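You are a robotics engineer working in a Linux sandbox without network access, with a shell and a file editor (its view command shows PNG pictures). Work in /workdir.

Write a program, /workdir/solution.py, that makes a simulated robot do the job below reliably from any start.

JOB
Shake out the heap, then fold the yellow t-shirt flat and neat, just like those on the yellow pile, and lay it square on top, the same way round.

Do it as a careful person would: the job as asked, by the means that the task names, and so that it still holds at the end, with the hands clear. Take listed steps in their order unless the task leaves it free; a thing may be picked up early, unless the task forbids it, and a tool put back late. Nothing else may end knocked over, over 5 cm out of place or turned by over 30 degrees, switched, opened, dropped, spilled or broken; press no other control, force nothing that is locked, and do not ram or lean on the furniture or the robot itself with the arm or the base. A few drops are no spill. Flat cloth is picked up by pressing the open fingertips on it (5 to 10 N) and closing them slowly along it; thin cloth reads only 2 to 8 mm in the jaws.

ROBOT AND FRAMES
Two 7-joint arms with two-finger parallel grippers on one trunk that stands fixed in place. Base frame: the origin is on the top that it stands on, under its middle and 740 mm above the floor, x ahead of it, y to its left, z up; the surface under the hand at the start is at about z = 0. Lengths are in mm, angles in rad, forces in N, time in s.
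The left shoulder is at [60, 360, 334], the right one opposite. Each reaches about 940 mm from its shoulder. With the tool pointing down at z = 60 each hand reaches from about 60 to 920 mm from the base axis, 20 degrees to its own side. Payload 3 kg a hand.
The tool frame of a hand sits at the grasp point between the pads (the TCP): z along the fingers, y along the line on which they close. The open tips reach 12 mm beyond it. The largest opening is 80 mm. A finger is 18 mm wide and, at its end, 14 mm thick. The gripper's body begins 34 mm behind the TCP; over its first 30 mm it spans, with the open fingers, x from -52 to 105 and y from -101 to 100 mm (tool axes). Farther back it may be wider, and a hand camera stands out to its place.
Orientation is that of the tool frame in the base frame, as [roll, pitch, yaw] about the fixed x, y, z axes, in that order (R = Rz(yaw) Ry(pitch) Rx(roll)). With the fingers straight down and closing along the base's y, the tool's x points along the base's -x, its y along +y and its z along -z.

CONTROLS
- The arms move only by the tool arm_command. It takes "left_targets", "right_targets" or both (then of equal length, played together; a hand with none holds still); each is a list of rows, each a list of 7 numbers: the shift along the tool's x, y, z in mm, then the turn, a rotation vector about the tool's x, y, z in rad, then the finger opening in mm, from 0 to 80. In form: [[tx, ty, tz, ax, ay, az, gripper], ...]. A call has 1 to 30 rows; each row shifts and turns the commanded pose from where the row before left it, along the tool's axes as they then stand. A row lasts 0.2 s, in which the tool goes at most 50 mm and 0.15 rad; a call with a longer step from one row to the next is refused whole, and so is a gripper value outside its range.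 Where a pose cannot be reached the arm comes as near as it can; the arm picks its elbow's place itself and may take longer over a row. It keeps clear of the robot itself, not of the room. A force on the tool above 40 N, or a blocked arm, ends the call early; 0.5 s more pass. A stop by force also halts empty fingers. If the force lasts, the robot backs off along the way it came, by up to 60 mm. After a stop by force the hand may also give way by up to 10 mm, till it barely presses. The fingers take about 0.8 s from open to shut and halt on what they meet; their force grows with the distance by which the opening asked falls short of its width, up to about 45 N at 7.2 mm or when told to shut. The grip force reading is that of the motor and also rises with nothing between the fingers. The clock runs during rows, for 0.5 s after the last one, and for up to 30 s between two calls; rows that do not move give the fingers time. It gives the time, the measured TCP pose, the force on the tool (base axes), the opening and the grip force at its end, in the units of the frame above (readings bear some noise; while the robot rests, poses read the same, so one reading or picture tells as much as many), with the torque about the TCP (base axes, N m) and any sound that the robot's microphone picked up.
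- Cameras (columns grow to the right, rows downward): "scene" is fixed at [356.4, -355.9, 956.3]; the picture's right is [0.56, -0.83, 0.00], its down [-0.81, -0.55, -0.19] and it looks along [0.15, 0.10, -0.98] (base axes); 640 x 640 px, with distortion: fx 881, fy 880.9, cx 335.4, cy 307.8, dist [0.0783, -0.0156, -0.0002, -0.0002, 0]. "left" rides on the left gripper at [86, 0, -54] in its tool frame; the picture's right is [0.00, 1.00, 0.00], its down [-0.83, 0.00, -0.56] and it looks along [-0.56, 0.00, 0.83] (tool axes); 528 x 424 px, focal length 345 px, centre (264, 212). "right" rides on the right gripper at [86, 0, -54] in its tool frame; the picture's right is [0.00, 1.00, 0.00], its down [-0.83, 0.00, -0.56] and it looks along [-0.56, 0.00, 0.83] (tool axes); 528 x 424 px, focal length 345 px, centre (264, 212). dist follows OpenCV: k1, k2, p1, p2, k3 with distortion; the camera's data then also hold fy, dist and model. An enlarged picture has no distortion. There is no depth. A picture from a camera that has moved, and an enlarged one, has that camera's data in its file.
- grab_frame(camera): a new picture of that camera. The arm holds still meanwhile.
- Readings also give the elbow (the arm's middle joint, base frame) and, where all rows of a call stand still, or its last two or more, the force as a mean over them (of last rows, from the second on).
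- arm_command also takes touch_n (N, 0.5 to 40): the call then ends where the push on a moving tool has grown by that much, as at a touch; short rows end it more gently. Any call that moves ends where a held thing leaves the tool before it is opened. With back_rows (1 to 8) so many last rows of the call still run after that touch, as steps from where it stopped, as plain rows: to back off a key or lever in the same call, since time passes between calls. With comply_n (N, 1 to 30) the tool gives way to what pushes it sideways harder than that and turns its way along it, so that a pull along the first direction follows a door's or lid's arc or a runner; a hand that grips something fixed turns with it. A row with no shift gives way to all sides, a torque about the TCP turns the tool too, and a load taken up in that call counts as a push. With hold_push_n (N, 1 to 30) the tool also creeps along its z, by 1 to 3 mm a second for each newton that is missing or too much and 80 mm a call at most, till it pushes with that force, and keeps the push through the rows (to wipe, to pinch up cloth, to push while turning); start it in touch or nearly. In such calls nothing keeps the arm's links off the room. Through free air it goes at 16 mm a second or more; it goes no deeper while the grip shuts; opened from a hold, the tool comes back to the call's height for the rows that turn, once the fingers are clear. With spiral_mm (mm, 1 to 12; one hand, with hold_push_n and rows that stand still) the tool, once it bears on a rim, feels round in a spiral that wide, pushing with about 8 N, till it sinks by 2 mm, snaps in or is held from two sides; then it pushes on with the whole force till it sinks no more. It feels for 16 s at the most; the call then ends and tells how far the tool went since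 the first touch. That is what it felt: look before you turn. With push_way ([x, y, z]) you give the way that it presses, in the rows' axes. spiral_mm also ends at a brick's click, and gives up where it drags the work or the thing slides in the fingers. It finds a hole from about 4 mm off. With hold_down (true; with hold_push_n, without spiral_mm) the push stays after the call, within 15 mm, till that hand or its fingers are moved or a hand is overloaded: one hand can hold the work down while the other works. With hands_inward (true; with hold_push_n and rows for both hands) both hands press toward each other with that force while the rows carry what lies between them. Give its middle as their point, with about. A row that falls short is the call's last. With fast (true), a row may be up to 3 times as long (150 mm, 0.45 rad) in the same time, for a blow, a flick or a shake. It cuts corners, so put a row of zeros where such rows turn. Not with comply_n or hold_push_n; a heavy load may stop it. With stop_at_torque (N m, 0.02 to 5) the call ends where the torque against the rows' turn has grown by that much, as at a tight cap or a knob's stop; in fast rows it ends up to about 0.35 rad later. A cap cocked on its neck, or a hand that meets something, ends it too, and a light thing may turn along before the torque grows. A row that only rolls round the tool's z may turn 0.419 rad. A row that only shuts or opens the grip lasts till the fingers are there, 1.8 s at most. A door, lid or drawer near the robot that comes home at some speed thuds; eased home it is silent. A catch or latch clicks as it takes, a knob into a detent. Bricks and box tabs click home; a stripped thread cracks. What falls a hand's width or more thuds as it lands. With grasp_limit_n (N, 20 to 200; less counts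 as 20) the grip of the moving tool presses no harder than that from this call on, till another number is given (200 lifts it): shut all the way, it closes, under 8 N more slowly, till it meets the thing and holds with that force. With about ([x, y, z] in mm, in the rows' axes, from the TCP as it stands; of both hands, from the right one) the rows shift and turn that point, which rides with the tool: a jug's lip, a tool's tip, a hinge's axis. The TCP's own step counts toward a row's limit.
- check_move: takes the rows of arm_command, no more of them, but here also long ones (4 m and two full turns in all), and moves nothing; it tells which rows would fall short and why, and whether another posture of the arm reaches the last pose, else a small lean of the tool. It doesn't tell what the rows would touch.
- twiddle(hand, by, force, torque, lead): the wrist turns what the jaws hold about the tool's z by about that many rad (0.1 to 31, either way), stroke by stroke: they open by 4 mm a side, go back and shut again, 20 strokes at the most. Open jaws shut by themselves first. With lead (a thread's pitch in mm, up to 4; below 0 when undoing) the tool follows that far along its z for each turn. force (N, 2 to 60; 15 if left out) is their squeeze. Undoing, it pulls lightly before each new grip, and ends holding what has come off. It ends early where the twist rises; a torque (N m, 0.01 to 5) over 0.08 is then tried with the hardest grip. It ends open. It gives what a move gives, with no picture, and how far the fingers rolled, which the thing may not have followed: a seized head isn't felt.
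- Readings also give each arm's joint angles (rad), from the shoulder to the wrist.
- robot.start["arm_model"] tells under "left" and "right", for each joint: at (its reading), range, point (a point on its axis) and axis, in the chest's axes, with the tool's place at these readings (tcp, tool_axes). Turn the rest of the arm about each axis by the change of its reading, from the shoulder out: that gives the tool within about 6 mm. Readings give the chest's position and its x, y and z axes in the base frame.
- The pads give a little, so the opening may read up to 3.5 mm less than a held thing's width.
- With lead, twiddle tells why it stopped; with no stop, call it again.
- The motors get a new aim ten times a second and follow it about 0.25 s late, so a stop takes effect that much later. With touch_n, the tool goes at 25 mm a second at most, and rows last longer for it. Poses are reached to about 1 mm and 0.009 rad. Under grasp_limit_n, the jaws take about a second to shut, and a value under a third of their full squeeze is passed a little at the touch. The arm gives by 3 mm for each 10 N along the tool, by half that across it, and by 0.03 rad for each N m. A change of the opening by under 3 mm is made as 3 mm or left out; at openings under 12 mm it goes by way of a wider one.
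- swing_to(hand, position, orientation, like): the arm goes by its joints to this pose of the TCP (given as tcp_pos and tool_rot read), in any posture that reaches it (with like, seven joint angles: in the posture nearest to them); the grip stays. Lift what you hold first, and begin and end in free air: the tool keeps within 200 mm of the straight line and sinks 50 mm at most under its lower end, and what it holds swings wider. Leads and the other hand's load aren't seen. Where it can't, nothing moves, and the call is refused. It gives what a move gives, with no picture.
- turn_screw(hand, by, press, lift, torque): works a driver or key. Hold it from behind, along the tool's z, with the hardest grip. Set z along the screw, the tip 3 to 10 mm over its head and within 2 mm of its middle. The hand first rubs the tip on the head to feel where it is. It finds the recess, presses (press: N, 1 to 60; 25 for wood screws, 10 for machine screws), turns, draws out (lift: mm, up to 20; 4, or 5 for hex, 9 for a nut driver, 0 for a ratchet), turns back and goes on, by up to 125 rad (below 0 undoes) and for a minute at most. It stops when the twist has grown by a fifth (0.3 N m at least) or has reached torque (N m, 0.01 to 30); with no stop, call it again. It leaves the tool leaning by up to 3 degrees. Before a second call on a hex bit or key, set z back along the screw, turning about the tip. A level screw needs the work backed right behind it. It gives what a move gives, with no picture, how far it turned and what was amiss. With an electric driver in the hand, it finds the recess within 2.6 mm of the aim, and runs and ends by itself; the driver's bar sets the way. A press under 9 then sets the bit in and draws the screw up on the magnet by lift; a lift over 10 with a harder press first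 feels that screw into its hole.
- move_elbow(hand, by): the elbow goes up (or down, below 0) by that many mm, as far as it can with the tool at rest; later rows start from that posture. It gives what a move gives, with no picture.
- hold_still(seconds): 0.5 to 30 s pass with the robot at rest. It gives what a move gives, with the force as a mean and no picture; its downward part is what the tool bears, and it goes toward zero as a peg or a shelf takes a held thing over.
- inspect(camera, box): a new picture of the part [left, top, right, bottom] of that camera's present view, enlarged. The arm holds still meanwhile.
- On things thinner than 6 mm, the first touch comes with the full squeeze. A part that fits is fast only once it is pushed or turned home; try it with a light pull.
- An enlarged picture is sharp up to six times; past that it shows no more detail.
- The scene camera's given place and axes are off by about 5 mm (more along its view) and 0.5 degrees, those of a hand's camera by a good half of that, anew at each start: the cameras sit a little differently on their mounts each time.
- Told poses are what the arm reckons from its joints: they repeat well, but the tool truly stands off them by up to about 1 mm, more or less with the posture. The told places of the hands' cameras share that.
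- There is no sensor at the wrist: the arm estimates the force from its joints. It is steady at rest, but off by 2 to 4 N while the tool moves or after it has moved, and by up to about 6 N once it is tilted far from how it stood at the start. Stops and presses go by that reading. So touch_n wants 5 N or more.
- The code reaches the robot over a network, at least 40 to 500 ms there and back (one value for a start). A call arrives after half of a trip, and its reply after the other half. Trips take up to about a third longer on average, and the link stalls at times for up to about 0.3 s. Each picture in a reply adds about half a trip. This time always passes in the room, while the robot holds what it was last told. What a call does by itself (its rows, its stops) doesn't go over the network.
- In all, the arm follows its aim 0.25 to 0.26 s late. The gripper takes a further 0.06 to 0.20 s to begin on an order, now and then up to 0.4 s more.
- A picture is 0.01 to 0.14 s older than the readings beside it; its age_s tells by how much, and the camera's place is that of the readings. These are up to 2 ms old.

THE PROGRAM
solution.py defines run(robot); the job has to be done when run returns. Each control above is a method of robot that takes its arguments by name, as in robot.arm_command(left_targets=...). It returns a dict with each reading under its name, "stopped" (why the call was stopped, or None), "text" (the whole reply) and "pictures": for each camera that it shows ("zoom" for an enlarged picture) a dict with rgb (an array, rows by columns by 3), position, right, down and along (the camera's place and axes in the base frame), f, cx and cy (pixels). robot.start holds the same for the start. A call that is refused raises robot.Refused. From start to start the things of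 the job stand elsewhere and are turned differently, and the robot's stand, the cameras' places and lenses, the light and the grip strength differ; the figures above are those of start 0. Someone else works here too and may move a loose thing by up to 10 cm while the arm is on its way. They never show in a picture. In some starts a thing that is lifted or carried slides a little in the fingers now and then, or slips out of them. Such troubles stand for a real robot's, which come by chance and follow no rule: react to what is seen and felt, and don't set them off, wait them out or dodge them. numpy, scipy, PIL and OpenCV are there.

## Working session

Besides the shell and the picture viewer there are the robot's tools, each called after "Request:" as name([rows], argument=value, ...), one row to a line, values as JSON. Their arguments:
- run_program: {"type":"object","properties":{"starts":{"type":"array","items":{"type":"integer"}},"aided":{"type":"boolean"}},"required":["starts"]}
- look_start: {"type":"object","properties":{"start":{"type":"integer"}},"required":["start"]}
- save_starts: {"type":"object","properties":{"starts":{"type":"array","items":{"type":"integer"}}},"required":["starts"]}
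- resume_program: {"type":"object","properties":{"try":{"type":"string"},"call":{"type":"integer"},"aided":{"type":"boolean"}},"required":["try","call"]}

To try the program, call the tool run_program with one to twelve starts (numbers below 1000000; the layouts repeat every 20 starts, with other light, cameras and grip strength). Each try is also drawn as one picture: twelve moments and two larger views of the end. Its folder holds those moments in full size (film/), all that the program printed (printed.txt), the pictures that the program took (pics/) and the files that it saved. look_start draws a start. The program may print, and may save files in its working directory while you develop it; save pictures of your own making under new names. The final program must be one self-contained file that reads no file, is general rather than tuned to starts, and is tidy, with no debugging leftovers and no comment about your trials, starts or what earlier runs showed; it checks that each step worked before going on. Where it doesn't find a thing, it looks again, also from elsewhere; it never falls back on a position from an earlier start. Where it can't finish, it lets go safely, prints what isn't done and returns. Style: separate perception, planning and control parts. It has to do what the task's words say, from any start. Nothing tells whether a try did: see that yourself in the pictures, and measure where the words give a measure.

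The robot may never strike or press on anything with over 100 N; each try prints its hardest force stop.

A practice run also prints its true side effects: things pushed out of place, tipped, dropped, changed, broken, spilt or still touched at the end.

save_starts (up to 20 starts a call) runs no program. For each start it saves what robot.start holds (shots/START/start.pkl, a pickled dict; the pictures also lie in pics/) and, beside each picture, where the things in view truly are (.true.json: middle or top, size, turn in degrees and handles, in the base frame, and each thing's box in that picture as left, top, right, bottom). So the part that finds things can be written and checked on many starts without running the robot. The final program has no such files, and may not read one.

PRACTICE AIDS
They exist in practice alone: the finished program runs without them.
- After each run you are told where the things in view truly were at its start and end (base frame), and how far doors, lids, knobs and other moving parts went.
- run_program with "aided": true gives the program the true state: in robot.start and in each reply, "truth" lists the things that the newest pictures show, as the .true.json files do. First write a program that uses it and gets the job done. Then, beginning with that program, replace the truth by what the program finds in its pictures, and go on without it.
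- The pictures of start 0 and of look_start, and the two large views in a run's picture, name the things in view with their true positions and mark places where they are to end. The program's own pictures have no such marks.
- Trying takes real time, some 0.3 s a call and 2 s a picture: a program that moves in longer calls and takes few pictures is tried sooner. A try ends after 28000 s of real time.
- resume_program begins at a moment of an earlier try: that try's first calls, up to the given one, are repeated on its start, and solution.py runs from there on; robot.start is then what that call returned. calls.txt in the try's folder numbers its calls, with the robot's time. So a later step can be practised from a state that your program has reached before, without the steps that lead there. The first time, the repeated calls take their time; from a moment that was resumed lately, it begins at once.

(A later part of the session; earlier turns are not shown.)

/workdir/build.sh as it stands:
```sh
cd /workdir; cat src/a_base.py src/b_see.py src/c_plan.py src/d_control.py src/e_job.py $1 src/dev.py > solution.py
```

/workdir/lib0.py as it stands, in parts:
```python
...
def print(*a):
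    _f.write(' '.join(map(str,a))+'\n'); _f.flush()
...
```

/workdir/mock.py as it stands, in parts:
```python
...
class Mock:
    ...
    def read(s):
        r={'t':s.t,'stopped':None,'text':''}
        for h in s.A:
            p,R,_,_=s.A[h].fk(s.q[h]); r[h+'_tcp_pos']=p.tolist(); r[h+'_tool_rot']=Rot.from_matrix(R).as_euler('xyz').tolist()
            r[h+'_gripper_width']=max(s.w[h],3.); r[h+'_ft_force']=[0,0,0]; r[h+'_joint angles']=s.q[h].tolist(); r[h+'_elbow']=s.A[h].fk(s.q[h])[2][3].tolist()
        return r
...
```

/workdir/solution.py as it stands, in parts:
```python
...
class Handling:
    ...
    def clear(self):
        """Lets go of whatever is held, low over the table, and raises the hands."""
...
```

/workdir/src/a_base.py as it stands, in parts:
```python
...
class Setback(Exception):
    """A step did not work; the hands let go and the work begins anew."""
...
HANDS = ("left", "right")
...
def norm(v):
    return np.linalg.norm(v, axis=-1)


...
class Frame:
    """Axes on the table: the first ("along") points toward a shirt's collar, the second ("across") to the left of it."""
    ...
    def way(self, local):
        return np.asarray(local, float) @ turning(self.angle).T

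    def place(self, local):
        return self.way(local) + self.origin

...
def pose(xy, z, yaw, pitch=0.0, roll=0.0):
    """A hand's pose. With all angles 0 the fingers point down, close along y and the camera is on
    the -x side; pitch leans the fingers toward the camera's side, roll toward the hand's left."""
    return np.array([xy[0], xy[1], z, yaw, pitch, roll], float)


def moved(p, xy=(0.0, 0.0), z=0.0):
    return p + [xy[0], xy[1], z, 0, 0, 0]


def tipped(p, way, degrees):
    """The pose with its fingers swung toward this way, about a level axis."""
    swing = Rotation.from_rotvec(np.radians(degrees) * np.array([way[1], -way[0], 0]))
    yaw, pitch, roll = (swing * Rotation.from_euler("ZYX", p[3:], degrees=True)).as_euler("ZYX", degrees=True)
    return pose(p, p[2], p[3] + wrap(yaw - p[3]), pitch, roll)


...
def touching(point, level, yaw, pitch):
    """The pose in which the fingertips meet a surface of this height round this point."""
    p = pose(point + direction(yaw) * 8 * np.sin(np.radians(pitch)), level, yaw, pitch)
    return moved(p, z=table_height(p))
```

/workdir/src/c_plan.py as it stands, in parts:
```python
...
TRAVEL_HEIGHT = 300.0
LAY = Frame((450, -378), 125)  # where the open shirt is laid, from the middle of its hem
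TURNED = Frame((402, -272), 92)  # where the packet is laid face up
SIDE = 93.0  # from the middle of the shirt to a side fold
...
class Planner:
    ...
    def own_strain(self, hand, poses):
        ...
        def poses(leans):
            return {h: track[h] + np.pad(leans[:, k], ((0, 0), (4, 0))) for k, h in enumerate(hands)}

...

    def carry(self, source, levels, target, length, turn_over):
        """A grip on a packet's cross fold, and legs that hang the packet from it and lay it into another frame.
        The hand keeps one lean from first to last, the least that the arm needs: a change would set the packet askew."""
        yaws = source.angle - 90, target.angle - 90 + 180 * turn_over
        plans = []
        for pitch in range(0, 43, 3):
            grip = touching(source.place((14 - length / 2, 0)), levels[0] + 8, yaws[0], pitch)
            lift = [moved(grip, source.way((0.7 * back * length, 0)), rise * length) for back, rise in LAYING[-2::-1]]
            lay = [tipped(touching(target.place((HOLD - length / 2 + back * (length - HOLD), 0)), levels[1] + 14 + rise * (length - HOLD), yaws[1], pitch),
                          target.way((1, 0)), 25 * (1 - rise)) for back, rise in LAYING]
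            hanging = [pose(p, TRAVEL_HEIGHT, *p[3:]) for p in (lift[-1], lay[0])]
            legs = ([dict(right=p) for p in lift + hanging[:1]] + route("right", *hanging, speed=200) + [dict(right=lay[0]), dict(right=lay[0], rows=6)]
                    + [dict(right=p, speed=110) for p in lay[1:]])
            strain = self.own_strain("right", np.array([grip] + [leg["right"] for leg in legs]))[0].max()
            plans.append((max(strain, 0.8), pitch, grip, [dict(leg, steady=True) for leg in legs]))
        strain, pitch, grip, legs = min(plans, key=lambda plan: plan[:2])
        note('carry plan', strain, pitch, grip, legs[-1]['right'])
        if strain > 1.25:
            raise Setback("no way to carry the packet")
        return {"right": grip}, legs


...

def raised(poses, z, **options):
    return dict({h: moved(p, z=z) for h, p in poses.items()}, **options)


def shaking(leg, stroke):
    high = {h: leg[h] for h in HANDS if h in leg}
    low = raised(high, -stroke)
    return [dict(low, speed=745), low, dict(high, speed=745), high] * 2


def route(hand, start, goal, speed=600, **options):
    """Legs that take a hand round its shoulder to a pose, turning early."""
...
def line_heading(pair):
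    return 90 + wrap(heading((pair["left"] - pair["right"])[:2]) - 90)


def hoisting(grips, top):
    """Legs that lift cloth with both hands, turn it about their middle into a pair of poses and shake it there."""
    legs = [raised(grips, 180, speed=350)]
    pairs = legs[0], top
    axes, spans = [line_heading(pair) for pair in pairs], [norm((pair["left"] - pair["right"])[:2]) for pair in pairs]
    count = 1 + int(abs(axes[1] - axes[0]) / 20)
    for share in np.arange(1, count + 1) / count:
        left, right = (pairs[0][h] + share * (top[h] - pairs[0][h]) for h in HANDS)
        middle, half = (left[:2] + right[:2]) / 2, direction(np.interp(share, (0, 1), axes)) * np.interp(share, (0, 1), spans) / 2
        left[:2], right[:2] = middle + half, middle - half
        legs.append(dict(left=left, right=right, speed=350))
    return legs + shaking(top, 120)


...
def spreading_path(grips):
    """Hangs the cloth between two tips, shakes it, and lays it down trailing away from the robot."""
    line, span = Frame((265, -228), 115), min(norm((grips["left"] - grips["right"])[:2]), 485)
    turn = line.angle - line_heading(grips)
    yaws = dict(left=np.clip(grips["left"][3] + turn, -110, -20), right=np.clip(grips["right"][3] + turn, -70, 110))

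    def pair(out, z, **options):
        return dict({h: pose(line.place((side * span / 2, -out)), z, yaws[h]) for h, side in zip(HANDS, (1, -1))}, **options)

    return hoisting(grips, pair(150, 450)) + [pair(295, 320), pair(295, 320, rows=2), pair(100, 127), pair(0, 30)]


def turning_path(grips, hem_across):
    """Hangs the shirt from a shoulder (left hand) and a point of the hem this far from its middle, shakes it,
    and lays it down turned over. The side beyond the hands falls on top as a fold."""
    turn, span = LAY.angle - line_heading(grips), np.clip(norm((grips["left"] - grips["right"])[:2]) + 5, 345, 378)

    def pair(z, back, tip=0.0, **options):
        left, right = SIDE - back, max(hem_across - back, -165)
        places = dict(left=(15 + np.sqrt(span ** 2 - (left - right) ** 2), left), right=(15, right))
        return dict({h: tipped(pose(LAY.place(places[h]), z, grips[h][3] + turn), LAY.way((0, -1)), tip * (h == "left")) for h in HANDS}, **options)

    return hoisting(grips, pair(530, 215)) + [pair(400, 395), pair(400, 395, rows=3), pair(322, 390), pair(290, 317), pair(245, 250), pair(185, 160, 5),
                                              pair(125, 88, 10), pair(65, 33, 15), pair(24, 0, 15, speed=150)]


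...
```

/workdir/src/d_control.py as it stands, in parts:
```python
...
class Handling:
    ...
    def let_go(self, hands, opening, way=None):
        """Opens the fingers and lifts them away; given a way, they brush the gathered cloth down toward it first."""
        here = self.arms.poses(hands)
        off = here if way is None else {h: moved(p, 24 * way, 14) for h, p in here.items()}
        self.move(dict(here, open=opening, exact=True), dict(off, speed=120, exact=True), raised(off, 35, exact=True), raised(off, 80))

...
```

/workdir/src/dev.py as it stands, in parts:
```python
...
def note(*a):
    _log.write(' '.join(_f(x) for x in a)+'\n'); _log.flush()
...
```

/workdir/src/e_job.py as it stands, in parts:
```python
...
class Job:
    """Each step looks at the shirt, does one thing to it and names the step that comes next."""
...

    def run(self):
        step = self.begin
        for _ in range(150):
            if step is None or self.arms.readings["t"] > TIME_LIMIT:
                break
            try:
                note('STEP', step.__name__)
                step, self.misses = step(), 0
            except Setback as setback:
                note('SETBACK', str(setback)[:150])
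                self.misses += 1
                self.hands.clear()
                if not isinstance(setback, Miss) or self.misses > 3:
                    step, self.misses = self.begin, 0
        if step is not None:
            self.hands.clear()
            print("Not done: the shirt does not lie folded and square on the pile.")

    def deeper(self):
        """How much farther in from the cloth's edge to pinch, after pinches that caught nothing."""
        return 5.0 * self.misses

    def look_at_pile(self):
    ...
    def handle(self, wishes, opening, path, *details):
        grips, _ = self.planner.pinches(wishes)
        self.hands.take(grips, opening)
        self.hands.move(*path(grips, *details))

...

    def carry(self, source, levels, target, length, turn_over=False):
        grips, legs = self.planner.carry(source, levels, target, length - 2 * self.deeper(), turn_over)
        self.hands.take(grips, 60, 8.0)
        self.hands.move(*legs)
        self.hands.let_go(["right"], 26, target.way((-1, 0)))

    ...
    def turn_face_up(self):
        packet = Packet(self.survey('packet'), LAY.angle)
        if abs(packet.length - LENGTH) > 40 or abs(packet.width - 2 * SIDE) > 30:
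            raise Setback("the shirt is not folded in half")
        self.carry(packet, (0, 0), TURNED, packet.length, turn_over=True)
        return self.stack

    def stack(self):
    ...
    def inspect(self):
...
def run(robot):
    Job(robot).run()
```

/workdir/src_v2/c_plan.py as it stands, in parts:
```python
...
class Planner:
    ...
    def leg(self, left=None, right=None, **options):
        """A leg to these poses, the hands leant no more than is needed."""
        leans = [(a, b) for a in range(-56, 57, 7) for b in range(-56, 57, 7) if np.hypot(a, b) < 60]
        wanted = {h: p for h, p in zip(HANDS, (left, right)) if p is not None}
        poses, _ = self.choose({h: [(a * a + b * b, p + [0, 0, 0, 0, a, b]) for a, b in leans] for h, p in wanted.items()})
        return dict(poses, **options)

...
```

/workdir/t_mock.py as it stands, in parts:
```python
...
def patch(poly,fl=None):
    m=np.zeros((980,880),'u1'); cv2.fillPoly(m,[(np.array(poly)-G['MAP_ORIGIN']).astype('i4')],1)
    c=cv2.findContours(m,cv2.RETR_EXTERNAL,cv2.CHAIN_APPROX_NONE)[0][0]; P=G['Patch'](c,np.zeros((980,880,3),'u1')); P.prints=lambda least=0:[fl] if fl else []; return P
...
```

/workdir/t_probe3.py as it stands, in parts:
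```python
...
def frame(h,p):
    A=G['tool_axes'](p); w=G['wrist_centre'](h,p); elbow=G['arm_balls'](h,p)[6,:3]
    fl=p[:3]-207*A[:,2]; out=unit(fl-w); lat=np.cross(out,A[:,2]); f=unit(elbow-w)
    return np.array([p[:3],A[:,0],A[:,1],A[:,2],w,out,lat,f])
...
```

View /workdir/view/a.png

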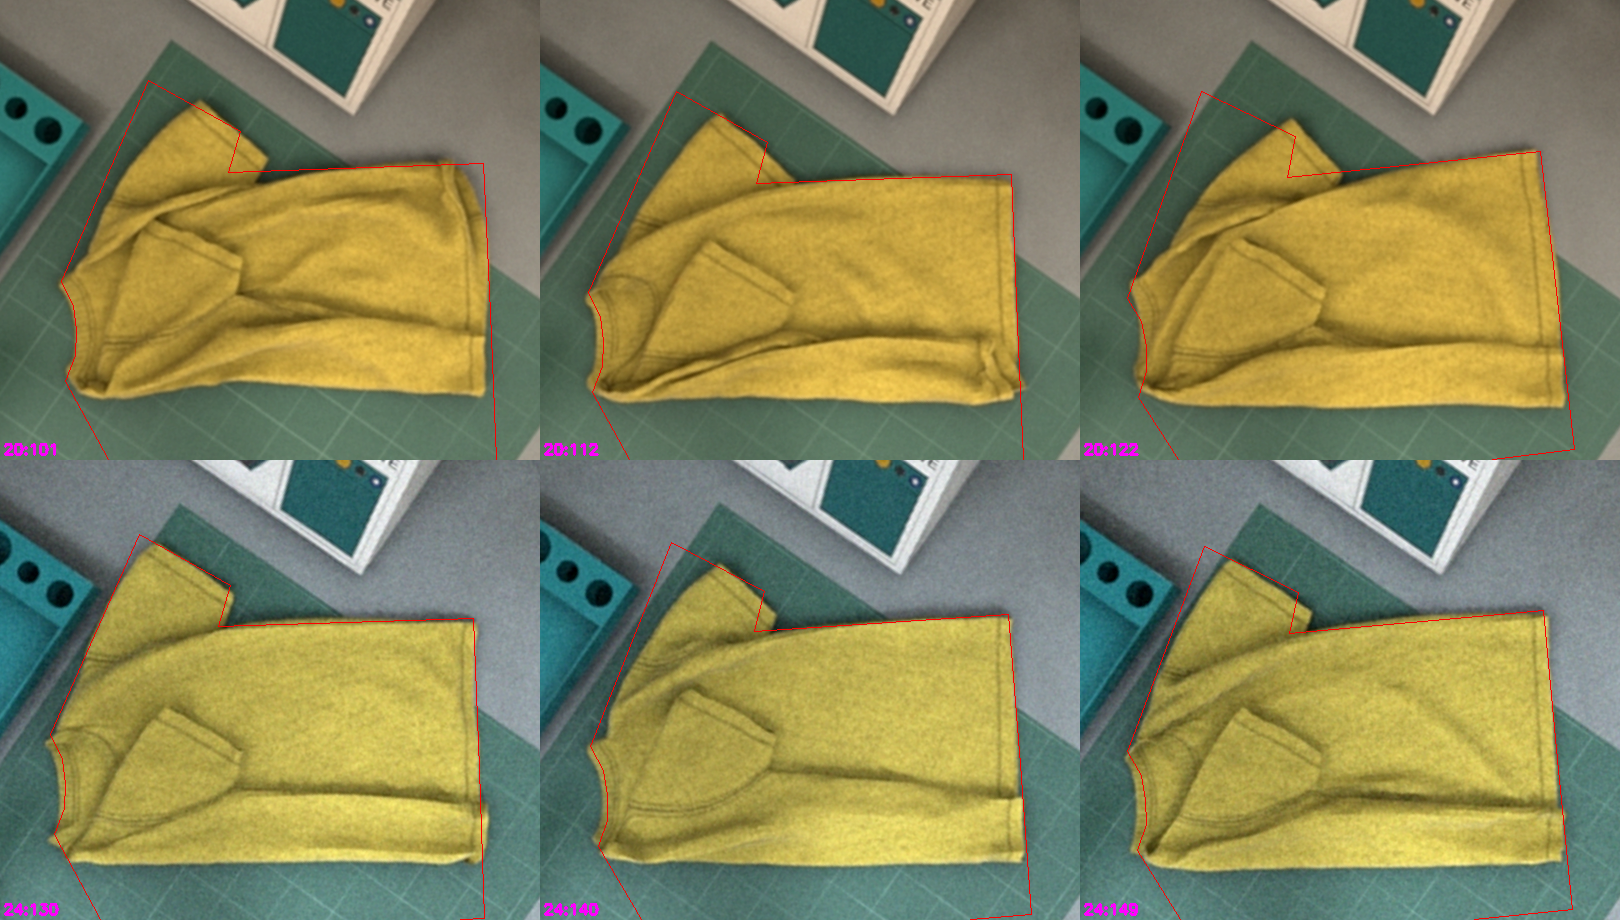

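```bash
cd /workdir; cp -r src src_v5; cat t_mock.py mock.py kin.py | head -220; for k in 12 13 21 24 16; do echo == $k; grep -B3 -E "^look (packet|strip)" runs/017_start$k/log.txt | grep -E "^ #|^look" | cut -c1-60; done; grep -B8 -A3 "blocked" runs/017_start16/log.txt | cut -c1-260
```

```text
import numpy as np,cv2,mock,os,sys,time
os.system('sh build.sh'); os.chdir('/tmp')
G={}; exec(open('/workdir/solution.py').read(),G)
def patch(poly,fl=None):
    m=np.zeros((980,880),'u1'); cv2.fillPoly(m,[(np.array(poly)-G['MAP_ORIGIN']).astype('i4')],1)
    c=cv2.findContours(m,cv2.RETR_EXTERNAL,cv2.CHAIN_APPROX_NONE)[0][0]; P=G['Patch'](c,np.zeros((980,880,3),'u1')); P.prints=lambda least=0:[fl] if fl else []; return P
F=G['Frame']; L=G['LAY']; C=np.array([(0,-150),(255,-152),(242,-192),(331,-247),(406,-93),(427,-50),(414,0),(427,50),(406,93),(0,93)]); T=G['TURNED']
side=L.place(np.minimum(C,[999,93])); strip=L.place(np.clip(C,[-9,-93],[999,93])); pack=L.place(np.clip(C,[201,-93],[999,93]))
D=F((0,0),66); D.origin=np.array([367,-448])-D.place((0,-150))
diag=D.place([(0,-150),(255,-152),(242,-192),(331,-247),(427,-50),(414,0),(427,50),(331,247)])
R=np.array([(-113,-93),(113,-93),(113,93),(-113,93)])
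for pc,hd in (((250,-575),7),((102,-553),11),((103,-566),-4),((190,-576),-10))[:int(sys.argv[1])]:
  P=G['Pile'](pc,hd); P.hides=lambda *a:None; G['find_pile']=lambda p:P; off=F(P.place((25,10)),hd+3)
  seq=[patch(x) for x in ([(214,-361),(305,-461),(426,-356),(342,-251)],[(572,-446),(380,-100),(270,-20),(200,-100)],diag,side)]+[patch(side,T)]*0+[patch(strip),patch(pack),patch(T.place(R),T),patch(off.place(R),off),patch(P.place(R),P)]
  seq.insert(3,patch(side,T))
  it=iter(seq); G['cloth_patches']=lambda *a,**k:[next(it)]
  G['note']=lambda *a:print(' '.join(G['_f'](x) for x in a)) if len(sys.argv)>2 or a[0] in('SETBACK','carry plan','far fold','half fold','grips') or (a[0]=='  plan' and max(a[3])>0.85) else None
  t=time.time(); M=mock.Mock(verbose=len(sys.argv)>2); G['_run'](M); print('time',M.t,time.time()-t)
"""Kinematics-only stand-in for the robot, to check paths offline."""
import numpy as np,kin,copy
from scipy.spatial.transform import Rotation as Rot
def segd(a,b,c,d):
    s=np.linspace(0,1,9)[:,None]; P=a+(b-a)*s; Q=c+(d-c)*s
    return np.linalg.norm(P[:,None]-Q[None],axis=2).min()
class Mock:
    class Refused(Exception): pass
    def __init__(s,pics=None,verbose=True):
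        s.A={'left':kin.L,'right':kin.Rr}; s.q={h:a.q0.copy() for h,a in s.A.items()}; s.w={h:80. for h in s.A}; s.t=0
        s.cmd={h:s.A[h].fk(s.q[h])[:2] for h in s.A}; s.start=s.read(); s.pics=pics; s.verbose=verbose; s.bad=0
    def read(s):
        r={'t':s.t,'stopped':None,'text':''}
        for h in s.A:
            p,R,_,_=s.A[h].fk(s.q[h]); r[h+'_tcp_pos']=p.tolist(); r[h+'_tool_rot']=Rot.from_matrix(R).as_euler('xyz').tolist()
            r[h+'_gripper_width']=max(s.w[h],3.); r[h+'_ft_force']=[0,0,0]; r[h+'_joint angles']=s.q[h].tolist(); r[h+'_elbow']=s.A[h].fk(s.q[h])[2][3].tolist()
        return r
    def caps(s,h):
        p,R,P,_=s.A[h].fk(s.q[h]); z=R[:,2]
        return [(P[0]*[1,1,0],P[0],80),(P[0],P[3],75),(P[3],P[4],55),(P[4],p-207*z,48),(p-230*z,p-100*z,45),(p-66*z-70*R[:,1],p-66*z+70*R[:,1],34),(p-60*z,p-60*z+85*R[:,0],25)]
    def arm_command(s,left_targets=None,right_targets=None,fast=False,**kw):
        T={h:t for h,t in(('left',left_targets),('right',right_targets)) if t}; n=len(next(iter(T.values()))); assert n<=30
        err={h:0 for h in T}; mar={h:(9,0) for h in T}; gap=(1e9,); own={h:1e9 for h in T}; jump=0
        for i in range(n):
            for h in T:
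                r=T[h][i]; k=3 if fast else 1
                assert np.linalg.norm(r[:3])<=50*k and np.linalg.norm(r[3:6])<=.15*k and 0<=r[6]<=80,r
                p,R=s.cmd[h]; p=p+R@r[:3]; R=R@Rot.from_rotvec(r[3:6]).as_matrix(); s.cmd[h]=(p,R); s.w[h]=r[6]
                q0=s.q[h]; s.q[h],ep,er=s.A[h].ik(p,R,s.q[h],25); err[h]=max(err[h],ep,er*200); jump=max(jump,np.abs(s.q[h]-q0).max())
                m=np.minimum(s.q[h]-s.A[h].lim[:,0],s.A[h].lim[:,1]-s.q[h]); mar[h]=min(mar[h],(round(m.min(),2),int(m.argmin())+1))
                C=s.caps(h); own[h]=min(own[h],min(segd(a[0],a[1],b[0],b[1])-a[2]-b[2] for a in C[:2] for b in C[4:]))
            Cl,Cr=s.caps('left'),s.caps('right')
            gap=min(gap,min((round(segd(a[0],a[1],b[0],b[1])-a[2]-b[2]),i,ia,ib) for ia,a in enumerate(Cl) for ib,b in enumerate(Cr)))
        s.t+=n*.2+.5
        flag=max(err.values())>3 or min(m[0] for m in mar.values())<0.05 or gap[0]<12 or min(own.values())<20
        s.bad+=flag
        if s.verbose or flag: print('BAD ' if flag else '    ','t=%.1f'%s.t,n,{h[0]:(s.cmd[h][0].round().astype(int).tolist(),'err %.0f'%err[h],'mar %.2f j%d'%mar[h],'own %.0f'%own[h],'q3 %.1f'%s.q[h][2]) for h in T},'gap',gap,'jump %.2f'%jump)
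        return s.read()
    def grab_frame(s,camera): return {'pictures':{camera:None}}
    def swing_to(s,hand,position,orientation,like):
        R=Rot.from_euler('xyz',orientation).as_matrix(); q,ep,er=s.A[hand].ik(np.array(position),R,like,60)
        print('   SWING',hand,s.q[hand].round(2),'->',q.round(2)); s.q[hand]=q; s.cmd[hand]=(np.array(position),R); s.t+=2
        return s.read()
import pickle,numpy as np
from scipy.spatial.transform import Rotation as Rot
from lib0 import tool,Rz,Ry,Rx,DOWN
S=pickle.load(open('/workdir/shots/0/start.pkl','rb'))
def rod(a,t):
    K=np.array([[0,-a[2],a[1]],[a[2],0,-a[0]],[-a[1],a[0],0]])
    return np.eye(3)+np.sin(t)*K+(1-np.cos(t))*K@K
class Arm:
    def __init__(s,h):
        m=S['arm_model'][h]; s.q0=np.array(m['at']); s.lim=np.array(m['range'])
        s.pt=np.array(m['point'])+[0,0,333.8]; s.ax=np.array(m['axis']); s.ax/=np.linalg.norm(s.ax,axis=1)[:,None]
        s.tcp=np.array(m['tcp'])+[0,0,333.8]; s.R=np.array(m['tool_axes']).T
    def fk(s,q):
        R=np.eye(3);t=np.zeros(3);P=[];A=[]
        for i in range(7):
            P.append(R@s.pt[i]+t);A.append(R@s.ax[i])
            r=rod(s.ax[i],q[i]-s.q0[i]); t=t+R@(s.pt[i]-r@s.pt[i]); R=R@r
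        return R@s.tcp+t,R@s.R,np.array(P),np.array(A)
    def ik(s,p,R,q,it=40,rest=None):
        q=np.array(q,float)
        for k in range(it):
            pc,Rc,P,A=s.fk(q)
            e=np.r_[(p-pc)/300,Rot.from_matrix(R@Rc.T).as_rotvec()]
            if np.linalg.norm(e)<1e-3 and k>2: break
            J=np.vstack([np.cross(A,pc-P).T/300,A.T])
            Ji=J.T@np.linalg.inv(J@J.T+1e-3*np.eye(6))
            mid=s.lim.mean(1);half=(s.lim[:,1]-s.lim[:,0])/2
            g=-0.3*((q-mid)/half)**9; g[2]-=0.03*q[2]
            dq=Ji@e+(np.eye(7)-Ji@J)@g*(k<it-10)
            dq*=min(1,0.3/np.abs(dq).max())
            q=np.clip(q+dq,s.lim[:,0],s.lim[:,1])
        return q,np.linalg.norm(e[:3])*300,np.linalg.norm(e[3:])
    def path(s,q,W,verbose=True):
        for p,R in W:
            p=np.array(p,float);p0,R0,_,_=s.fk(q);rv=Rot.from_matrix(R0.T@R).as_rotvec()
            n=int(max(np.linalg.norm(p-p0)/45,np.linalg.norm(rv)/.14))+1;worst=0;mm=9
            for i in range(1,n+1):
                q,ep,er=s.ik(p0+(p-p0)*i/n,R0@Rot.from_rotvec(rv*i/n).as_matrix(),q,20); worst=max(worst,ep,er*300)
                mm=min(mm,np.minimum(q-s.lim[:,0],s.lim[:,1]-q).min())
            if verbose: print(p,'err %.0f margin %.2f'%(worst,mm),q.round(2),'elbow',s.fk(q)[2][3].round(),'wrist',s.fk(q)[2][4].round())
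        return q
L=Arm('left');Rr=Arm('right')
if __name__=='__main__':
    print(L.fk([0.934, -0.972, -0.593, 2.618, 0.145, 1.051, -1.143])[0], '[379.9, 200.2, 449.5]')
    print(Rr.fk([-0.834, -1.115, 1.21, 3.03, 1.157, 1.161, -0.719])[0],'[324.7, -349.4, 167.6]')
    L.path(L.q0,[([420,-50,400],tool(-45)),([315,-345,200],tool(-60)),([315,-345,10],tool(-60)),([340,-200,620],tool(-60,-20)),([340,-200,720],tool(-60,-70))])
    Rr.path(Rr.q0,[([400,-600,400],tool(0)),([400,-450,400],tool(90,-60)),([350,-200,380],tool(90,-90)),([350,-200,720],tool(60,-70)),([350,-200,150],tool(70,-70))])
== 12
 #90 t=267.3/2074 swing_to l[480 230 420] w79.6 F[0, 0, 2] q
 #91 t=271.3/2078 swing_to l[480 230 420] w79.6 F[0, 0, 2] q
 #92 TRUE right [[482 -353 11.00] [419 -396 9.00] [310 -60 5
look strip 76197
 #98 t=301.4/2297  l[481 229 421] w79.6 F[0, 0, 1] q3=2.1 e[
 #99 t=306.4/2303 swing_to l[480 230 419] w79.6 F[-1, -2, 0]
 #100 TRUE right [[271 -42 46] [188 -74 30] [315 -69 5.00] [
look packet 40103
== 13
 #64 t=195.0/1578 swing_to l[480 230 420] w80.2 F[-1, -2, 1]
 #65 t=198.9/1582 swing_to l[480 230 420] w80.2 F[-2, -2, 1]
 #66 TRUE right [[497 -343 13.00] [394 -406 7.00] [307 -79 1
look strip 74125
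 #72 t=233.4/1771  l[480 230 420] w79.4 F[-3, -2, 1] q3=2.4 
 #73 t=238.3/1777 swing_to l[480 230 420] w79.4 F[-4, 1, 1] 
 #74 TRUE right [[260 3.00 15.00] [197 -121 31] [310 -80 8.0
look packet 38808
== 21
 #58 t=170.0/1205 swing_to l[480 229 420] w79.9 F[2, 2, 2] q
 #59 t=174.0/1209 swing_to l[480 229 420] w79.9 F[0, 1, 2] q
 #60 TRUE right [[507 -341 16.00] [415 -391 6.00] [317 -66 1
look strip 78279
 #67 t=211.4/1456 swing_to l[480 229 420] w79.9 F[1, 0, -1] 
 #68 t=213.0/1457 swing_to l[480 229 420] w79.9 F[1, 0, -1] 
 #69 TRUE right [[277 -48 26] [195 -115 20] [324 -75 10.00] 
look packet 45014
== 24
 #123 t=408.7/3262 swing_to l[480 230 421] w80.0 F[2, 2, 2] 
 #124 t=412.6/3267 swing_to l[480 230 421] w80.0 F[2, 2, 1] 
 #125 TRUE right [[392 -402 7.00] [516 -305 13.00] [270 -142
look strip 72175
 #131 t=435.3/3420  l[483 230 420] w80.0 F[2, 3, -1] q3=2.3 
 #132 t=440.3/3424 swing_to l[480 230 419] w80.0 F[3, 4, 0] 
 #133 TRUE right [[172 -124 17.00] [308 -31 25] [281 -147 26
look packet 41811
== 16
 #81 t=270.7/2175  l[480 230 419] w80.0 F[-1, -1, -1] q3=-0.
 #82 t=274.6/2181 swing_to l[480 230 419] w80.0 F[-1, -1, 0]
 #83 TRUE right [[496 -336 13.00] [386 -408 7.00] [305 -58 1
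look strip 77499
grips {left:[504 -323 16.90 -99 -24 0.00] right:[378 -417 14.30 36 0.00 0.00]}
  plan 18 strain [0.00 0.29 0.17 0.60 0.00 0.00 0.42] at 16 lean [4.36 10.70]
 #84 t=282.8/2201  l[505 -319 19.90] w33.8 F[2, -1, 1] q3=0.7 e[312 153 345] r[377 -416 19.70] w33.8 F[0, -1, 2] q3=0.0 e[233 -357 611] 
 #85 t=284.4/2214 PUSH l[505 -321 18.30] w33.8 F[0, 1, 6] q3=0.7 e[310 150 342] r[377 -416 16.80] w33.8 F[0, 1, 4] q3=0.0 e[237 -360 609] 
 #86 t=286.2/2231 PUSH l[505 -321 18.50] w3.3 F[0, -1, 4] q3=0.7 e[311 151 342] r[378 -416 16.70] w1.9 F[1, -2, 6] q3=0.1 e[238 -362 608] 
  plan 15 strain [0.00 0.00 0.43 0.56 0.00 0.00 0.63] at 14 lean [24 30]
 #87 t=290.7/2295  l[297 -38 34] w3.1 F[2, -1, 1] q3=-0.0 e[158 171 581] r[172 -131 30] w1.9 F[0, -2, 1] q3=0.3 e[135 -248 632] 
  plan 5 strain [0.00 0.00 0.28 0.54 0.00 0.00 0.66] at 0 lean [5.74 1.02]
 #88 t=292.7/2322  l[286 -22 47] w22.2 F[1, 0, -1] q3=0.0 e[155 187 594] r[160 -116 43] w22.1 F[0, -2, 0] q3=0.3 e[120 -254 637] stopped in row 5 (left hand): the arm was blocked (arm near the other arm); the commanded pose is now the meas
SETBACK stopped in row 5 (left hand): the arm was blocked (arm near the other arm); the commanded pose is now the measured one
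 #89 t=294.1/2339  l[286 -22 47] w40.2 F[1, 0, -1] q3=0.0 e[156 187 594] r[160 -116 43] w40.0 F[0, -2, -1] q3=0.3 e[121 -254 637] 
  plan 1 strain [0.00 0.00 0.00 0.45 0.00 0.00 0.39] at 0 lean [5.33 1.98]
 #90 t=295.3/2352  l[286 -22 107] w40.2 F[0, -1, -1] q3=0.2 e[143 244 628] r[160 -116 103] w40.0 F[1, -1, -2] q3=0.4 e[55 -314 657] 
```

```bash
cd /workdir; sed -n 64,70p runs/017_start21/calls.txt | cut -c1-150; python3 - <<'E'
import re
p='src/c_plan.py'; s=open(p).read()
s=s.replace('''TURNED = Frame((402, -272), 92)  # where the packet is laid face up''','''TURNED = Frame((368, -290), 0)  # where the packet is laid face up, from the middle of its cross fold''')
a=s.index('    def carry(self'); b=s.index('def raised(')
s=s[:a]+'''    def carry(self, source, levels, target, length):
        """A grip on a packet's cross fold, and legs that hang the packet from it and lay it into another frame.
        The hand keeps one lean from first to last, the least that the arm needs: a change would set the packet askew."""
        plans = []
        for pitch in range(0, 43, 3):
            grip = touching(source.place((14 - length / 2, 0)), levels[0] + 8, source.angle - 90, pitch)
            lift = [moved(grip, source.way((0.6 * back, 0)), rise) for back, rise in laying(length, 0)[-2::-1]]
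            lay = [tipped(touching(target.place((HOLD - length / 2 + back, 0)), levels[1] + 14 + rise, target.angle - 90, pitch),
                          target.way((1, 0)), TIP * (1 - rise / length)) for back, rise in laying(length - HOLD, DRAG)]
            hanging = [pose(p, TRAVEL_HEIGHT, *p[3:]) for p in (lift[-1], lay[0])]
            legs = ([dict(right=p) for p in lift + hanging[:1]] + route("right", *hanging, speed=200) + [dict(right=lay[0]), dict(right=lay[0], rows=4)]
                    + [dict(right=p, speed=130) for p in lay[1:]])
            strain = self.own_strain("right", np.array([grip] + [leg["right"] for leg in legs]))[0].max()
            plans.append((max(strain, 0.8), pitch, grip, [dict(leg, steady=True) for leg in legs]))
        strain, pitch, grip, legs = min(plans, key=lambda plan: plan[:2])
        note('carry plan', strain, pitch, grip, legs[-1]['right'])
        if strain > 1.25:
            raise Setback("no way to carry the packet")
        return {"right": grip}, legs


HOLD = 26.0  # from a packet's cross fold to the fingers that have gathered it
DRAG, TIP = 45.0, 25.0


def laying(length, drag):
    """How far back from its end, and how high, a hand goes that lays down what hangs this long and drags it straight."""
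    return [(share * (length + 10) + drag * share ** 0.5, share * length) for share in (1.08, 0.8, 0.6, 0.4, 0.2, 0.08, 0.0)]


'''+s[b:]
s=s.replace('''"""Legs that lift cloth with both hands, turn it about their middle into a pair of poses and shake it there."""
    legs = [raised(grips, 180, speed=350)]''','''"""Legs that lift cloth with both hands and turn it about their middle into a pair of poses."""
    legs = [raised(grips, 180, speed=speed)]''').replace("def hoisting(grips, top):","def hoisting(grips, top, speed=350):").replace('''legs.append(dict(left=left, right=right, speed=350))
    return legs + shaking(top, 120)''','''legs.append(dict(left=left, right=right, speed=speed))
    return legs''')
s=s.replace("hoisting(grips, pair(150, 450)) + [","hoisting(grips, pair(150, 450)) + shaking(pair(150, 450), 120) + [").replace("hoisting(grips, pair(530, 215)) + [","hoisting(grips, pair(530, 215)) + shaking(pair(530, 215), 120) + [")
s+='''

def flipping_path(grips, length):
    """Hangs the packet from the ends of its cross fold and lays it down with its other side up."""
    turn, span = TURNED.angle + 90 - line_heading(grips), norm((grips["left"] - grips["right"])[:2]) + 3

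    def pair(back, rise, **options):
        return dict({h: pose(TURNED.place((back + 18, side * span / 2)), 28 + rise, grips[h][3] + turn, grips[h][4])
                     for h, side in zip(HANDS, (1, -1))}, **options)

    first, *rest = laying(length - 18, 15)
    return hoisting(grips, pair(120, length + 30), 220) + [pair(*first), pair(*first, rows=3)] + [pair(*step, speed=150) for step in rest]
'''
open(p,'w').write(s)
p='src/e_job.py'; s=open(p).read()
s=s.replace("def carry(self, source, levels, target, length, turn_over=False):","def carry(self, source, levels, target, length):").replace("length - 2 * self.deeper(), turn_over)","length - 2 * self.deeper())")
s=s.replace('''        self.carry(packet, (0, 0), TURNED, packet.length, turn_over=True)
''','''        points = {h: packet.place((12 + self.deeper() - packet.length / 2, side * (packet.width / 2 - 18))) for h, side in zip(HANDS, (-1, 1))}
        self.handle({h: (points[h], packet.angle, packet.angle - turn) for h, turn in zip(HANDS, (270, 90))}, 46, flipping_path, packet.length)
        self.hands.let_go(HANDS, 26, TURNED.way((-1, 0)))
''')
s=s.replace('''    def run(self):
        step = self.begin
''','''    def run(self):
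        step = self.begin
''')
open(p,'w').write(s)
s=open('t_mock.py').read()
s=s.replace("patch(T.place(R),T)","patch(T.place(R+[113,0]),T)")
open('t_mock.py','w').write(s)
E
python3 t_mock.py 4 2>&1 | cut -c1-250 | tail -60
```

```text
64 194.2 s arm_command
65 200.9 s arm_command
66 206.9 s arm_command
67 211.4 s swing_to
68 213.0 s swing_to
69 213.1 s grab_frame
70 216.6 s arm_command
   SWING left [ 0.66 -0.4  -0.31  2.24 -0.12  1.29 -0.12] -> [ 0.3  -0.38 -0.    2.24 -0.    1.28 -0.22]
   SWING right [-1.31  0.68  1.98  1.76 -0.19  2.11  0.83] -> [ 0.11 -0.14  0.11  1.76  0.15  2.09  0.25]
half fold {left:335 right:334}
grips {left:[507 -322 16.90 -100 -24 0.00] right:[380 -414 14.30 35 0.00 0.00]}
BAD  t=112.1 15 {'l': ([315, -48, 35], 'err 0', 'mar 0.50 j6', 'own 237', 'q3 0.3'), 'r': ([188, -140, 32], 'err 0', 'mar 0.11 j4', 'own 81', 'q3 0.2')} gap (-49, 12, 2, 4) jump 0.42
BAD  t=113.6 5 {'l': ([301, -28, 129], 'err 0', 'mar 0.41 j4', 'own 230', 'q3 0.1'), 'r': ([174, -121, 126], 'err 0', 'mar 0.11 j4', 'own 98', 'q3 0.2')} gap (-54, 1, 2, 4) jump 0.42
   SWING right [ 0.53 -0.14 -0.28  1.77  0.13  2.09  0.3 ] -> [ 0.11 -0.14  0.11  1.76  0.15  2.09  0.25]
grips {left:[392 -159 16.90 -145 -24 0.00] right:[269 -246 16.90 20 24 0.00]}
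  plan 34 strain [0.00 0.51 1.07 0.26 0.00 0.34 0.32] at 19 lean [41 49]
carry plan 0.80 33 [382 -294 23 -90 33 0.00] [24 -573 71 -64 30 29]
grips {right:[382 -294 23 -90 33 0.00]}
carry plan 0.80 36 [139 -540 65 -76 36 0.00] [24 -573 71 -62 32 30]
grips {right:[139 -540 65 -76 36 0.00]}
time 176.5 26.19026780128479
   SWING right [-0.34 -0.16  0.52  1.76  0.19  2.1   0.2 ] -> [ 0.11 -0.14  0.11  1.76  0.15  2.09  0.25]
grips {right:[401 -354 14.30 -5.26 0.00 0.00]}
grips {left:[273 -44 14.30 -84 0.00 0.00] right:[559 -430 15.17 -52 -6.00 0.00]}
grips {left:[466 -67 17.15 -151 30 0.00] right:[368 -423 16.90 74 24 0.00]}
   SWING right [-0.48 -0.18  0.64  1.76  0.2   2.11  0.17] -> [ 0.11 -0.14  0.11  1.76  0.15  2.09  0.25]
grips {left:[296 -7.12 14.30 -54 0.00 0.00] right:[518 -312 14.30 -54 0.00 0.00]}
far fold {left:137 right:50} {left:0.00 right:0.00} {left:241 right:65}
grips {left:[455 13.96 15.17 -25 -6.00 0.00] right:[556 -283 14.30 -55 0.00 0.00]}
   SWING left [ 0.66 -0.4  -0.31  2.24 -0.12  1.29 -0.12] -> [ 0.3  -0.38 -0.    2.24 -0.    1.28 -0.22]
   SWING right [-1.31  0.68  1.98  1.76 -0.19  2.11  0.83] -> [ 0.11 -0.14  0.11  1.76  0.15  2.09  0.25]
half fold {left:335 right:334}
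grips {left:[507 -322 16.90 -100 -24 0.00] right:[380 -414 14.30 35 0.00 0.00]}
BAD  t=112.1 15 {'l': ([315, -48, 35], 'err 0', 'mar 0.50 j6', 'own 237', 'q3 0.3'), 'r': ([188, -140, 32], 'err 0', 'mar 0.11 j4', 'own 81', 'q3 0.2')} gap (-49, 12, 2, 4) jump 0.42
BAD  t=113.6 5 {'l': ([301, -28, 129], 'err 0', 'mar 0.41 j4', 'own 230', 'q3 0.1'), 'r': ([174, -121, 126], 'err 0', 'mar 0.11 j4', 'own 98', 'q3 0.2')} gap (-54, 1, 2, 4) jump 0.42
   SWING right [ 0.53 -0.14 -0.28  1.77  0.13  2.09  0.3 ] -> [ 0.11 -0.14  0.11  1.76  0.15  2.09  0.25]
grips {left:[392 -159 16.90 -145 -24 0.00] right:[269 -246 16.90 20 24 0.00]}
  plan 34 strain [0.00 0.51 1.07 0.26 0.00 0.34 0.32] at 19 lean [41 49]
carry plan 0.80 33 [382 -294 23 -90 33 0.00] [23 -565 71 -79 30 29]
grips {right:[382 -294 23 -90 33 0.00]}
carry plan 0.80 33 [143 -562 65 -91 33 0.00] [23 -565 71 -79 30 29]
grips {right:[143 -562 65 -91 33 0.00]}
time 177.1 26.18655753135681
   SWING right [-0.34 -0.16  0.52  1.76  0.19  2.1   0.2 ] -> [ 0.11 -0.14  0.11  1.76  0.15  2.09  0.25]
grips {right:[401 -354 14.30 -5.26 0.00 0.00]}
grips {left:[273 -44 14.30 -84 0.00 0.00] right:[559 -430 15.17 -52 -6.00 0.00]}
grips {left:[466 -67 17.15 -151 30 0.00] right:[368 -423 16.90 74 24 0.00]}
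   SWING right [-0.61 -0.19  0.75  1.76  0.21  2.11  0.15] -> [ 0.11 -0.14  0.11  1.76  0.15  2.09  0.25]
grips {left:[296 -7.12 14.30 -54 0.00 0.00] right:[518 -312 14.30 -54 0.00 0.00]}
far fold {left:137 right:50} {left:0.00 right:0.00} {left:241 right:65}
grips {left:[455 13.96 15.17 -25 -6.00 0.00] right:[556 -283 14.30 -55 0.00 0.00]}
   SWING left [ 0.66 -0.4  -0.31  2.24 -0.12  1.29 -0.12] -> [ 0.3  -0.38 -0.    2.24 -0.    1.28 -0.22]
   SWING right [-1.31  0.68  1.98  1.76 -0.19  2.11  0.83] -> [ 0.11 -0.14  0.11  1.76  0.15  2.09  0.25]
half fold {left:335 right:334}
grips {left:[507 -322 16.90 -100 -24 0.00] right:[380 -414 14.30 35 0.00 0.00]}
BAD  t=112.1 15 {'l': ([315, -48, 35], 'err 0', 'mar 0.59 j2', 'own 256', 'q3 0.2'), 'r': ([188, -140, 32], 'err 0', 'mar 0.13 j4', 'own 81', 'q3 0.2')} gap (-14, 12, 2, 4) jump 0.31
BAD  t=113.6 5 {'l': ([301, -28, 129], 'err 0', 'mar 0.43 j4', 'own 254', 'q3 0.1'), 'r': ([174, -121, 126], 'err 0', 'mar 0.13 j4', 'own 99', 'q3 0.2')} gap (-6, 1, 2, 4) jump 0.21
   SWING right [ 0.54 -0.14 -0.28  1.77  0.13  2.09  0.3 ] -> [ 0.11 -0.14  0.11  1.76  0.15  2.09  0.25]
grips {left:[392 -159 16.90 -145 -24 0.00] right:[269 -246 16.90 20 24 0.00]}
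  plan 34 strain [0.00 0.51 1.07 0.26 0.00 0.34 0.32] at 19 lean [41 49]
carry plan 0.80 33 [382 -294 23 -90 33 0.00] [110 -566 71 -85 30 29]
grips {right:[382 -294 23 -90 33 0.00]}
  plan 5 strain [0.88 0.00 0.64 0.00] at 3 lean [6.47]
carry plan 0.80 33 [230 -577 65 -97 33 0.00] [110 -566 71 -85 30 29]
grips {right:[230 -577 65 -97 33 0.00]}
  plan 5 strain [0.88 0.00 0.64 0.00] at 3 lean [6.48]
time 177.1 29.657480478286743
```

```bash
cd /workdir; cat > x/back.py <<'E'

def run(robot):
    job = Job(robot)
    job.look_at_pile()
    job.turn_face_up()
    job.stack()
    job.stackings = 5
    job.inspect()
E
sh build.sh x/back.py
```

```text
(no output)
```

Request:
resume_program(try="017_start21", call=66, aided=true)

```text
start 21: the program ran to its end; ended at 234 s after 9 calls; force stops 0; side effects: poppy tee is still touched; picture: runs/018_start21/film.png
truly, at the start (base frame, mm): yellow t-shirt middle [307.0, -355.0, 35.0], its own corners (two of the hem, then the upper outer ends) [[263.0, -348.0, 1.0], [313.0, -328.0, 2.0], [423.0, -345.0, 1.0], [268.0, -413.0, 1.0]], the middle of its top edge [337.0, -355.0, 56.0], 18% lying open; caddy leaflet middle [624.0, 35.0, 133.0], turned -90.0 degrees; checked cloth middle [545.0, -604.0, 18.0], its own corners [[558.0, -573.0, 1.0], [454.0, -569.0, 37.0], [487.0, -541.0, 25.0], [600.0, -737.0, 6.0]], 30% lying open; folded yellow t-shirt middle [241.0, -606.0, 31.0], turned -86.0 degrees; folded yellow t-shirt middle [254.0, -600.0, 10.0], turned -89.0 degrees
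truly, at the end (base frame, mm): yellow t-shirt middle [285.0, -160.0, 11.0], its own corners (two of the hem, then the upper outer ends) [[286.0, -50.0, 18.0], [198.0, -129.0, 20.0], [330.0, -90.0, 10.0], [269.0, -149.0, 19.0]], the middle of its top edge [218.0, -59.0, 2.0], 28% lying open; caddy leaflet middle [624.0, 35.0, 133.0], turned -90.0 degrees; teal caddy middle [245.0, 135.0, 13.0], turned -90.0 degrees
EXC Setback('no room for the arms')
```

```bash
cd /workdir; ls runs | tail -2
```

```text
017_start24
018_start21
```

```bash
cd /workdir; cut -c1-250 runs/018_start21/log.txt | head -30
```

```text
  plan 6 strain [0.00 0.00 0.00 0.00] at 0 lean [0.00]
 #1 t=208.8/1  r[250 -550 381] w79.4 F[-2, -1, 0] q3=-0.6 e[-87 -439 615] 
 #2 t=213.3/5 swing_to l[480 229 421] w79.9 F[1, 0, -1] q3=0.0 e[21 370 658] r[250 -550 381] w79.4 F[-1, -1, -1] q3=-0.6 e[-86 -439 615] 
 #3 TRUE right [[277 -48 26] [195 -115 20] [324 -75 10.00] [265 -135 19.00]] [211 -47 2.00] 0.29 43 box [[147 -96 10.00] [250 -278 14.00] [408 -178 17.00] [312 -18.00 5.00]]
pile [[[236 -605] 4.30 0.96]]
  plan 7 strain [0.00 0.00 0.00 0.00] at 0 lean [0.00]
 #4 t=216.7/9  r[430 -240 500] w79.4 F[-1, 1, -2] q3=-0.2 e[99 -360 658] 
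 #5 t=218.2/10 swing_to l[480 229 420] w79.9 F[2, 2, 0] q3=0.0 e[21 370 658] r[431 -240 500] w79.4 F[-2, -1, 0] q3=0.0 e[98 -350 658] 
 #6 TRUE right [[277 -48 26] [195 -115 20] [324 -75 10.00] [265 -135 19.00]] [211 -47 2.00] 0.29 43 box [[147 -96 10.00] [250 -278 14.00] [408 -178 17.00] [312 -18.00 5.00]]
look packet 45000
packet [262 -139] 123 size 232 206 out 4.04 full 0.94
grips {left:[392 -179 16.90 -147 -24 0.00] right:[250 -271 17.15 17.66 30 0.00]}
  plan 18 strain [0.00 0.00 0.10 0.44 0.00 0.00 0.49] at 16 lean [8.71 6.03]
 #7 t=225.7/27  l[393 -177 23] w45.8 F[0, 2, 3] q3=0.4 e[275 177 498] r[254 -270 23] w45.6 F[-1, 1, 2] q3=0.2 e[199 -318 627] 
 #8 t=227.4/41 PUSH l[393 -178 21] w45.8 F[2, 1, 5] q3=0.4 e[275 176 497] r[252 -271 21] w45.6 F[0, 0, 6] q3=0.2 e[201 -317 626] 
 #9 t=233.6/97 PUSH l[392 -177 20] w6.5 F[0, 1, 6] q3=0.4 e[275 176 496] r[251 -271 21] w5.8 F[0, 3, 7] q3=0.2 e[201 -317 626] 
  plan 35 strain [0.00 0.33 1.90 0.30 0.00 0.00 0.91] at 21 lean [55 47]
EXC le "solution.py", line 742, in move
    self.arms.play(*self.planner.tracks(self.arms.poses(), self.arms.opening, legs))
                    ~~~~~~~~~~~~~~~~~~~^^^^^^^^^^^^^^^^^^^^^^^^^^^^^^^^^^^^^^^^^^^^
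  File "solution.py", line 472, in tracks
    return self.leant({h: np.array(t[1:]) for h, t in track.items()}, hands, np.array(exact)), {h: o[1:] for h, o in openings.items()}
           ~~~~~~~~~~^^^^^^^^^^^^^^^^^^^^^^^^^^^^^^^^^^^^^^^^^^^^^^^^^^^^^^^^^^^^^^^^^^^^^^^^
  File "solution.py", line 504, in leant
    raise Setback("no room for the arms")
<run_path>.Setback: no room for the arms
```

```bash
cd /workdir; cat > t_back.py <<'E'
import numpy as np,cv2,mock,os,sys,time
os.system('sh build.sh'); os.chdir('/tmp')
G={}; exec(open('/workdir/solution.py').read(),G)
def patch(poly,fl=None):
    m=np.zeros((980,880),'u1'); cv2.fillPoly(m,[(np.array(poly)-G['MAP_ORIGIN']).astype('i4')],1)
    c=cv2.findContours(m,cv2.RETR_EXTERNAL,cv2.CHAIN_APPROX_NONE)[0][0]; P=G['Patch'](c,np.zeros((980,880,3),'u1')); P.prints=lambda least=0:[fl] if fl else []; return P
F=G['Frame']; T=G['TURNED']; R=np.array([(-1,-1),(1,-1),(1,1),(-1,1)])/2
for (pc,hd),(o,a,sz) in list(zip((((250,-575),7),((102,-553),11),((103,-566),-4),((190,-576),-10)),(((262,-139),123,(232,206)),((270,-118),127,(217,197)),((285,-125),120,(220,185)),((255,-130),130,(225,190)))))[:int(sys.argv[1])]:
  P=G['Pile'](pc,hd); P.hides=lambda *a:None; G['find_pile']=lambda p:P
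  it=iter([patch(F(o,a).place(R*sz)),patch(T.place(R*sz+[113,0]),T)]); G['cloth_patches']=lambda *a,**k:[next(it)]
  G['note']=lambda *a:print(' '.join(G['_f'](x) for x in a)) if len(sys.argv)>2 or a[0] in('SETBACK','carry plan','grips') or (a[0]=='  plan' and max(a[3])>0.7) else None
  M=mock.Mock(verbose=len(sys.argv)>2); J=G['Job'](M); J.planner.pile=P; J.hands.clear(); J.turn_face_up(); J.stack()
E
sed -i 's/TURNED = Frame((368, -290), 0)/TURNED = Frame((350, -310), -10)/' src/c_plan.py; python3 t_back.py 4 | grep -v SWING | cut -c1-230
```

```text
grips {left:[392 -179 16.90 -147 -24 0.00] right:[250 -272 17.15 17.87 30 0.00]}
  plan 34 strain [0.00 0.29 2.52 0.29 0.00 0.00 0.55] at 21 lean [31 21]Traceback (most recent call last):
  File "/workdir/t_back.py", line 12, in <module>
    M=mock.Mock(verbose=len(sys.argv)>2); J=G['Job'](M); J.planner.pile=P; J.hands.clear(); J.turn_face_up(); J.stack()
                                                                                            ~~~~~~~~~~~~~~^^
  File "<string>", line 947, in turn_face_up
  File "<string>", line 843, in handle
  File "<string>", line 742, in move
  File "<string>", line 472, in tracks
  File "<string>", line 504, in leant
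Setback: no room for the arms
```

```bash
cd /workdir; sed -i 's/TURNED = Frame((350, -310), -10)/TURNED = Frame((305, -300), 35)/' src/c_plan.py; python3 - <<'E'
p='/workdir/src/c_plan.py'; s=open(p).read()
s=s.replace("return [(share * (length + 10) + drag * share ** 0.5, share * length) for share in (1.08, 0.8, 0.6, 0.4, 0.2, 0.08, 0.0)]","return [(min(share, 1) * (length + 10) + drag * share ** 0.5, share * length) for share in (1.08, 0.92, 0.6, 0.4, 0.2, 0.08, 0.0)]")
open(p,'w').write(s)
E
python3 t_back.py 4 | grep -v SWING | cut -c1-230
```

```text
grips {left:[392 -179 16.90 -147 -24 0.00] right:[250 -272 17.15 17.87 30 0.00]}
  plan 5 strain [0.00 0.00 0.94 0.82 0.00 0.00 0.13] at 2 lean [1.34 6.44]
carry plan 0.80 24 [315 -297 23 -55 24 0.00] [168 -588 71 -72 22 27]
grips {right:[315 -297 23 -55 24 0.00]}
  plan 10 strain [0.83 0.00 0.00 0.00] at 8 lean [9.41]
  plan 40 strain [0.72 0.00 0.63 0.00] at 0 lean [0.00]
grips {left:[393 -146 16.48 -143 -18.00 0.00] right:[266 -242 16.90 22 24 0.00]}
  plan 5 strain [0.00 0.00 0.27 0.82 0.00 0.00 0.10] at 3 lean [0.01 6.33]
carry plan 0.80 33 [322 -293 23 -55 33 0.00] [29 -572 71 -64 30 29]
grips {right:[322 -293 23 -55 33 0.00]}
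  plan 42 strain [0.71 0.00 0.64 0.00] at 34 lean [0.00]
grips {left:[400 -172 16.48 -150 -18.00 0.00] right:[272 -247 16.90 14.93 24 0.00]}
  plan 18 strain [0.00 0.00 0.08 0.38 0.00 0.00 0.86] at 16 lean [11.16 4.51]
  plan 5 strain [0.00 0.00 0.06 0.83 0.00 0.00 0.12] at 3 lean [0.02 6.32]
carry plan 0.80 33 [321 -294 23 -55 33 0.00] [26 -565 71 -79 30 29]
grips {right:[321 -294 23 -55 33 0.00]}
grips {left:[381 -156 16.90 -140 -24 0.00] right:[263 -256 16.90 25 24 0.00]}
  plan 5 strain [0.00 0.00 0.60 0.82 0.00 0.00 0.11] at 3 lean [0.66 6.30]
carry plan 0.80 33 [318 -296 23 -55 33 0.00] [110 -566 71 -85 30 29]
grips {right:[318 -296 23 -55 33 0.00]}
  plan 43 strain [0.78 0.00 0.64 0.00] at 40 lean [0.00]
  plan 5 strain [0.88 0.00 0.64 0.00] at 3 lean [6.47]
```

```bash
cd /workdir; sh build.sh x/back.py
```

```text
(no output)
```

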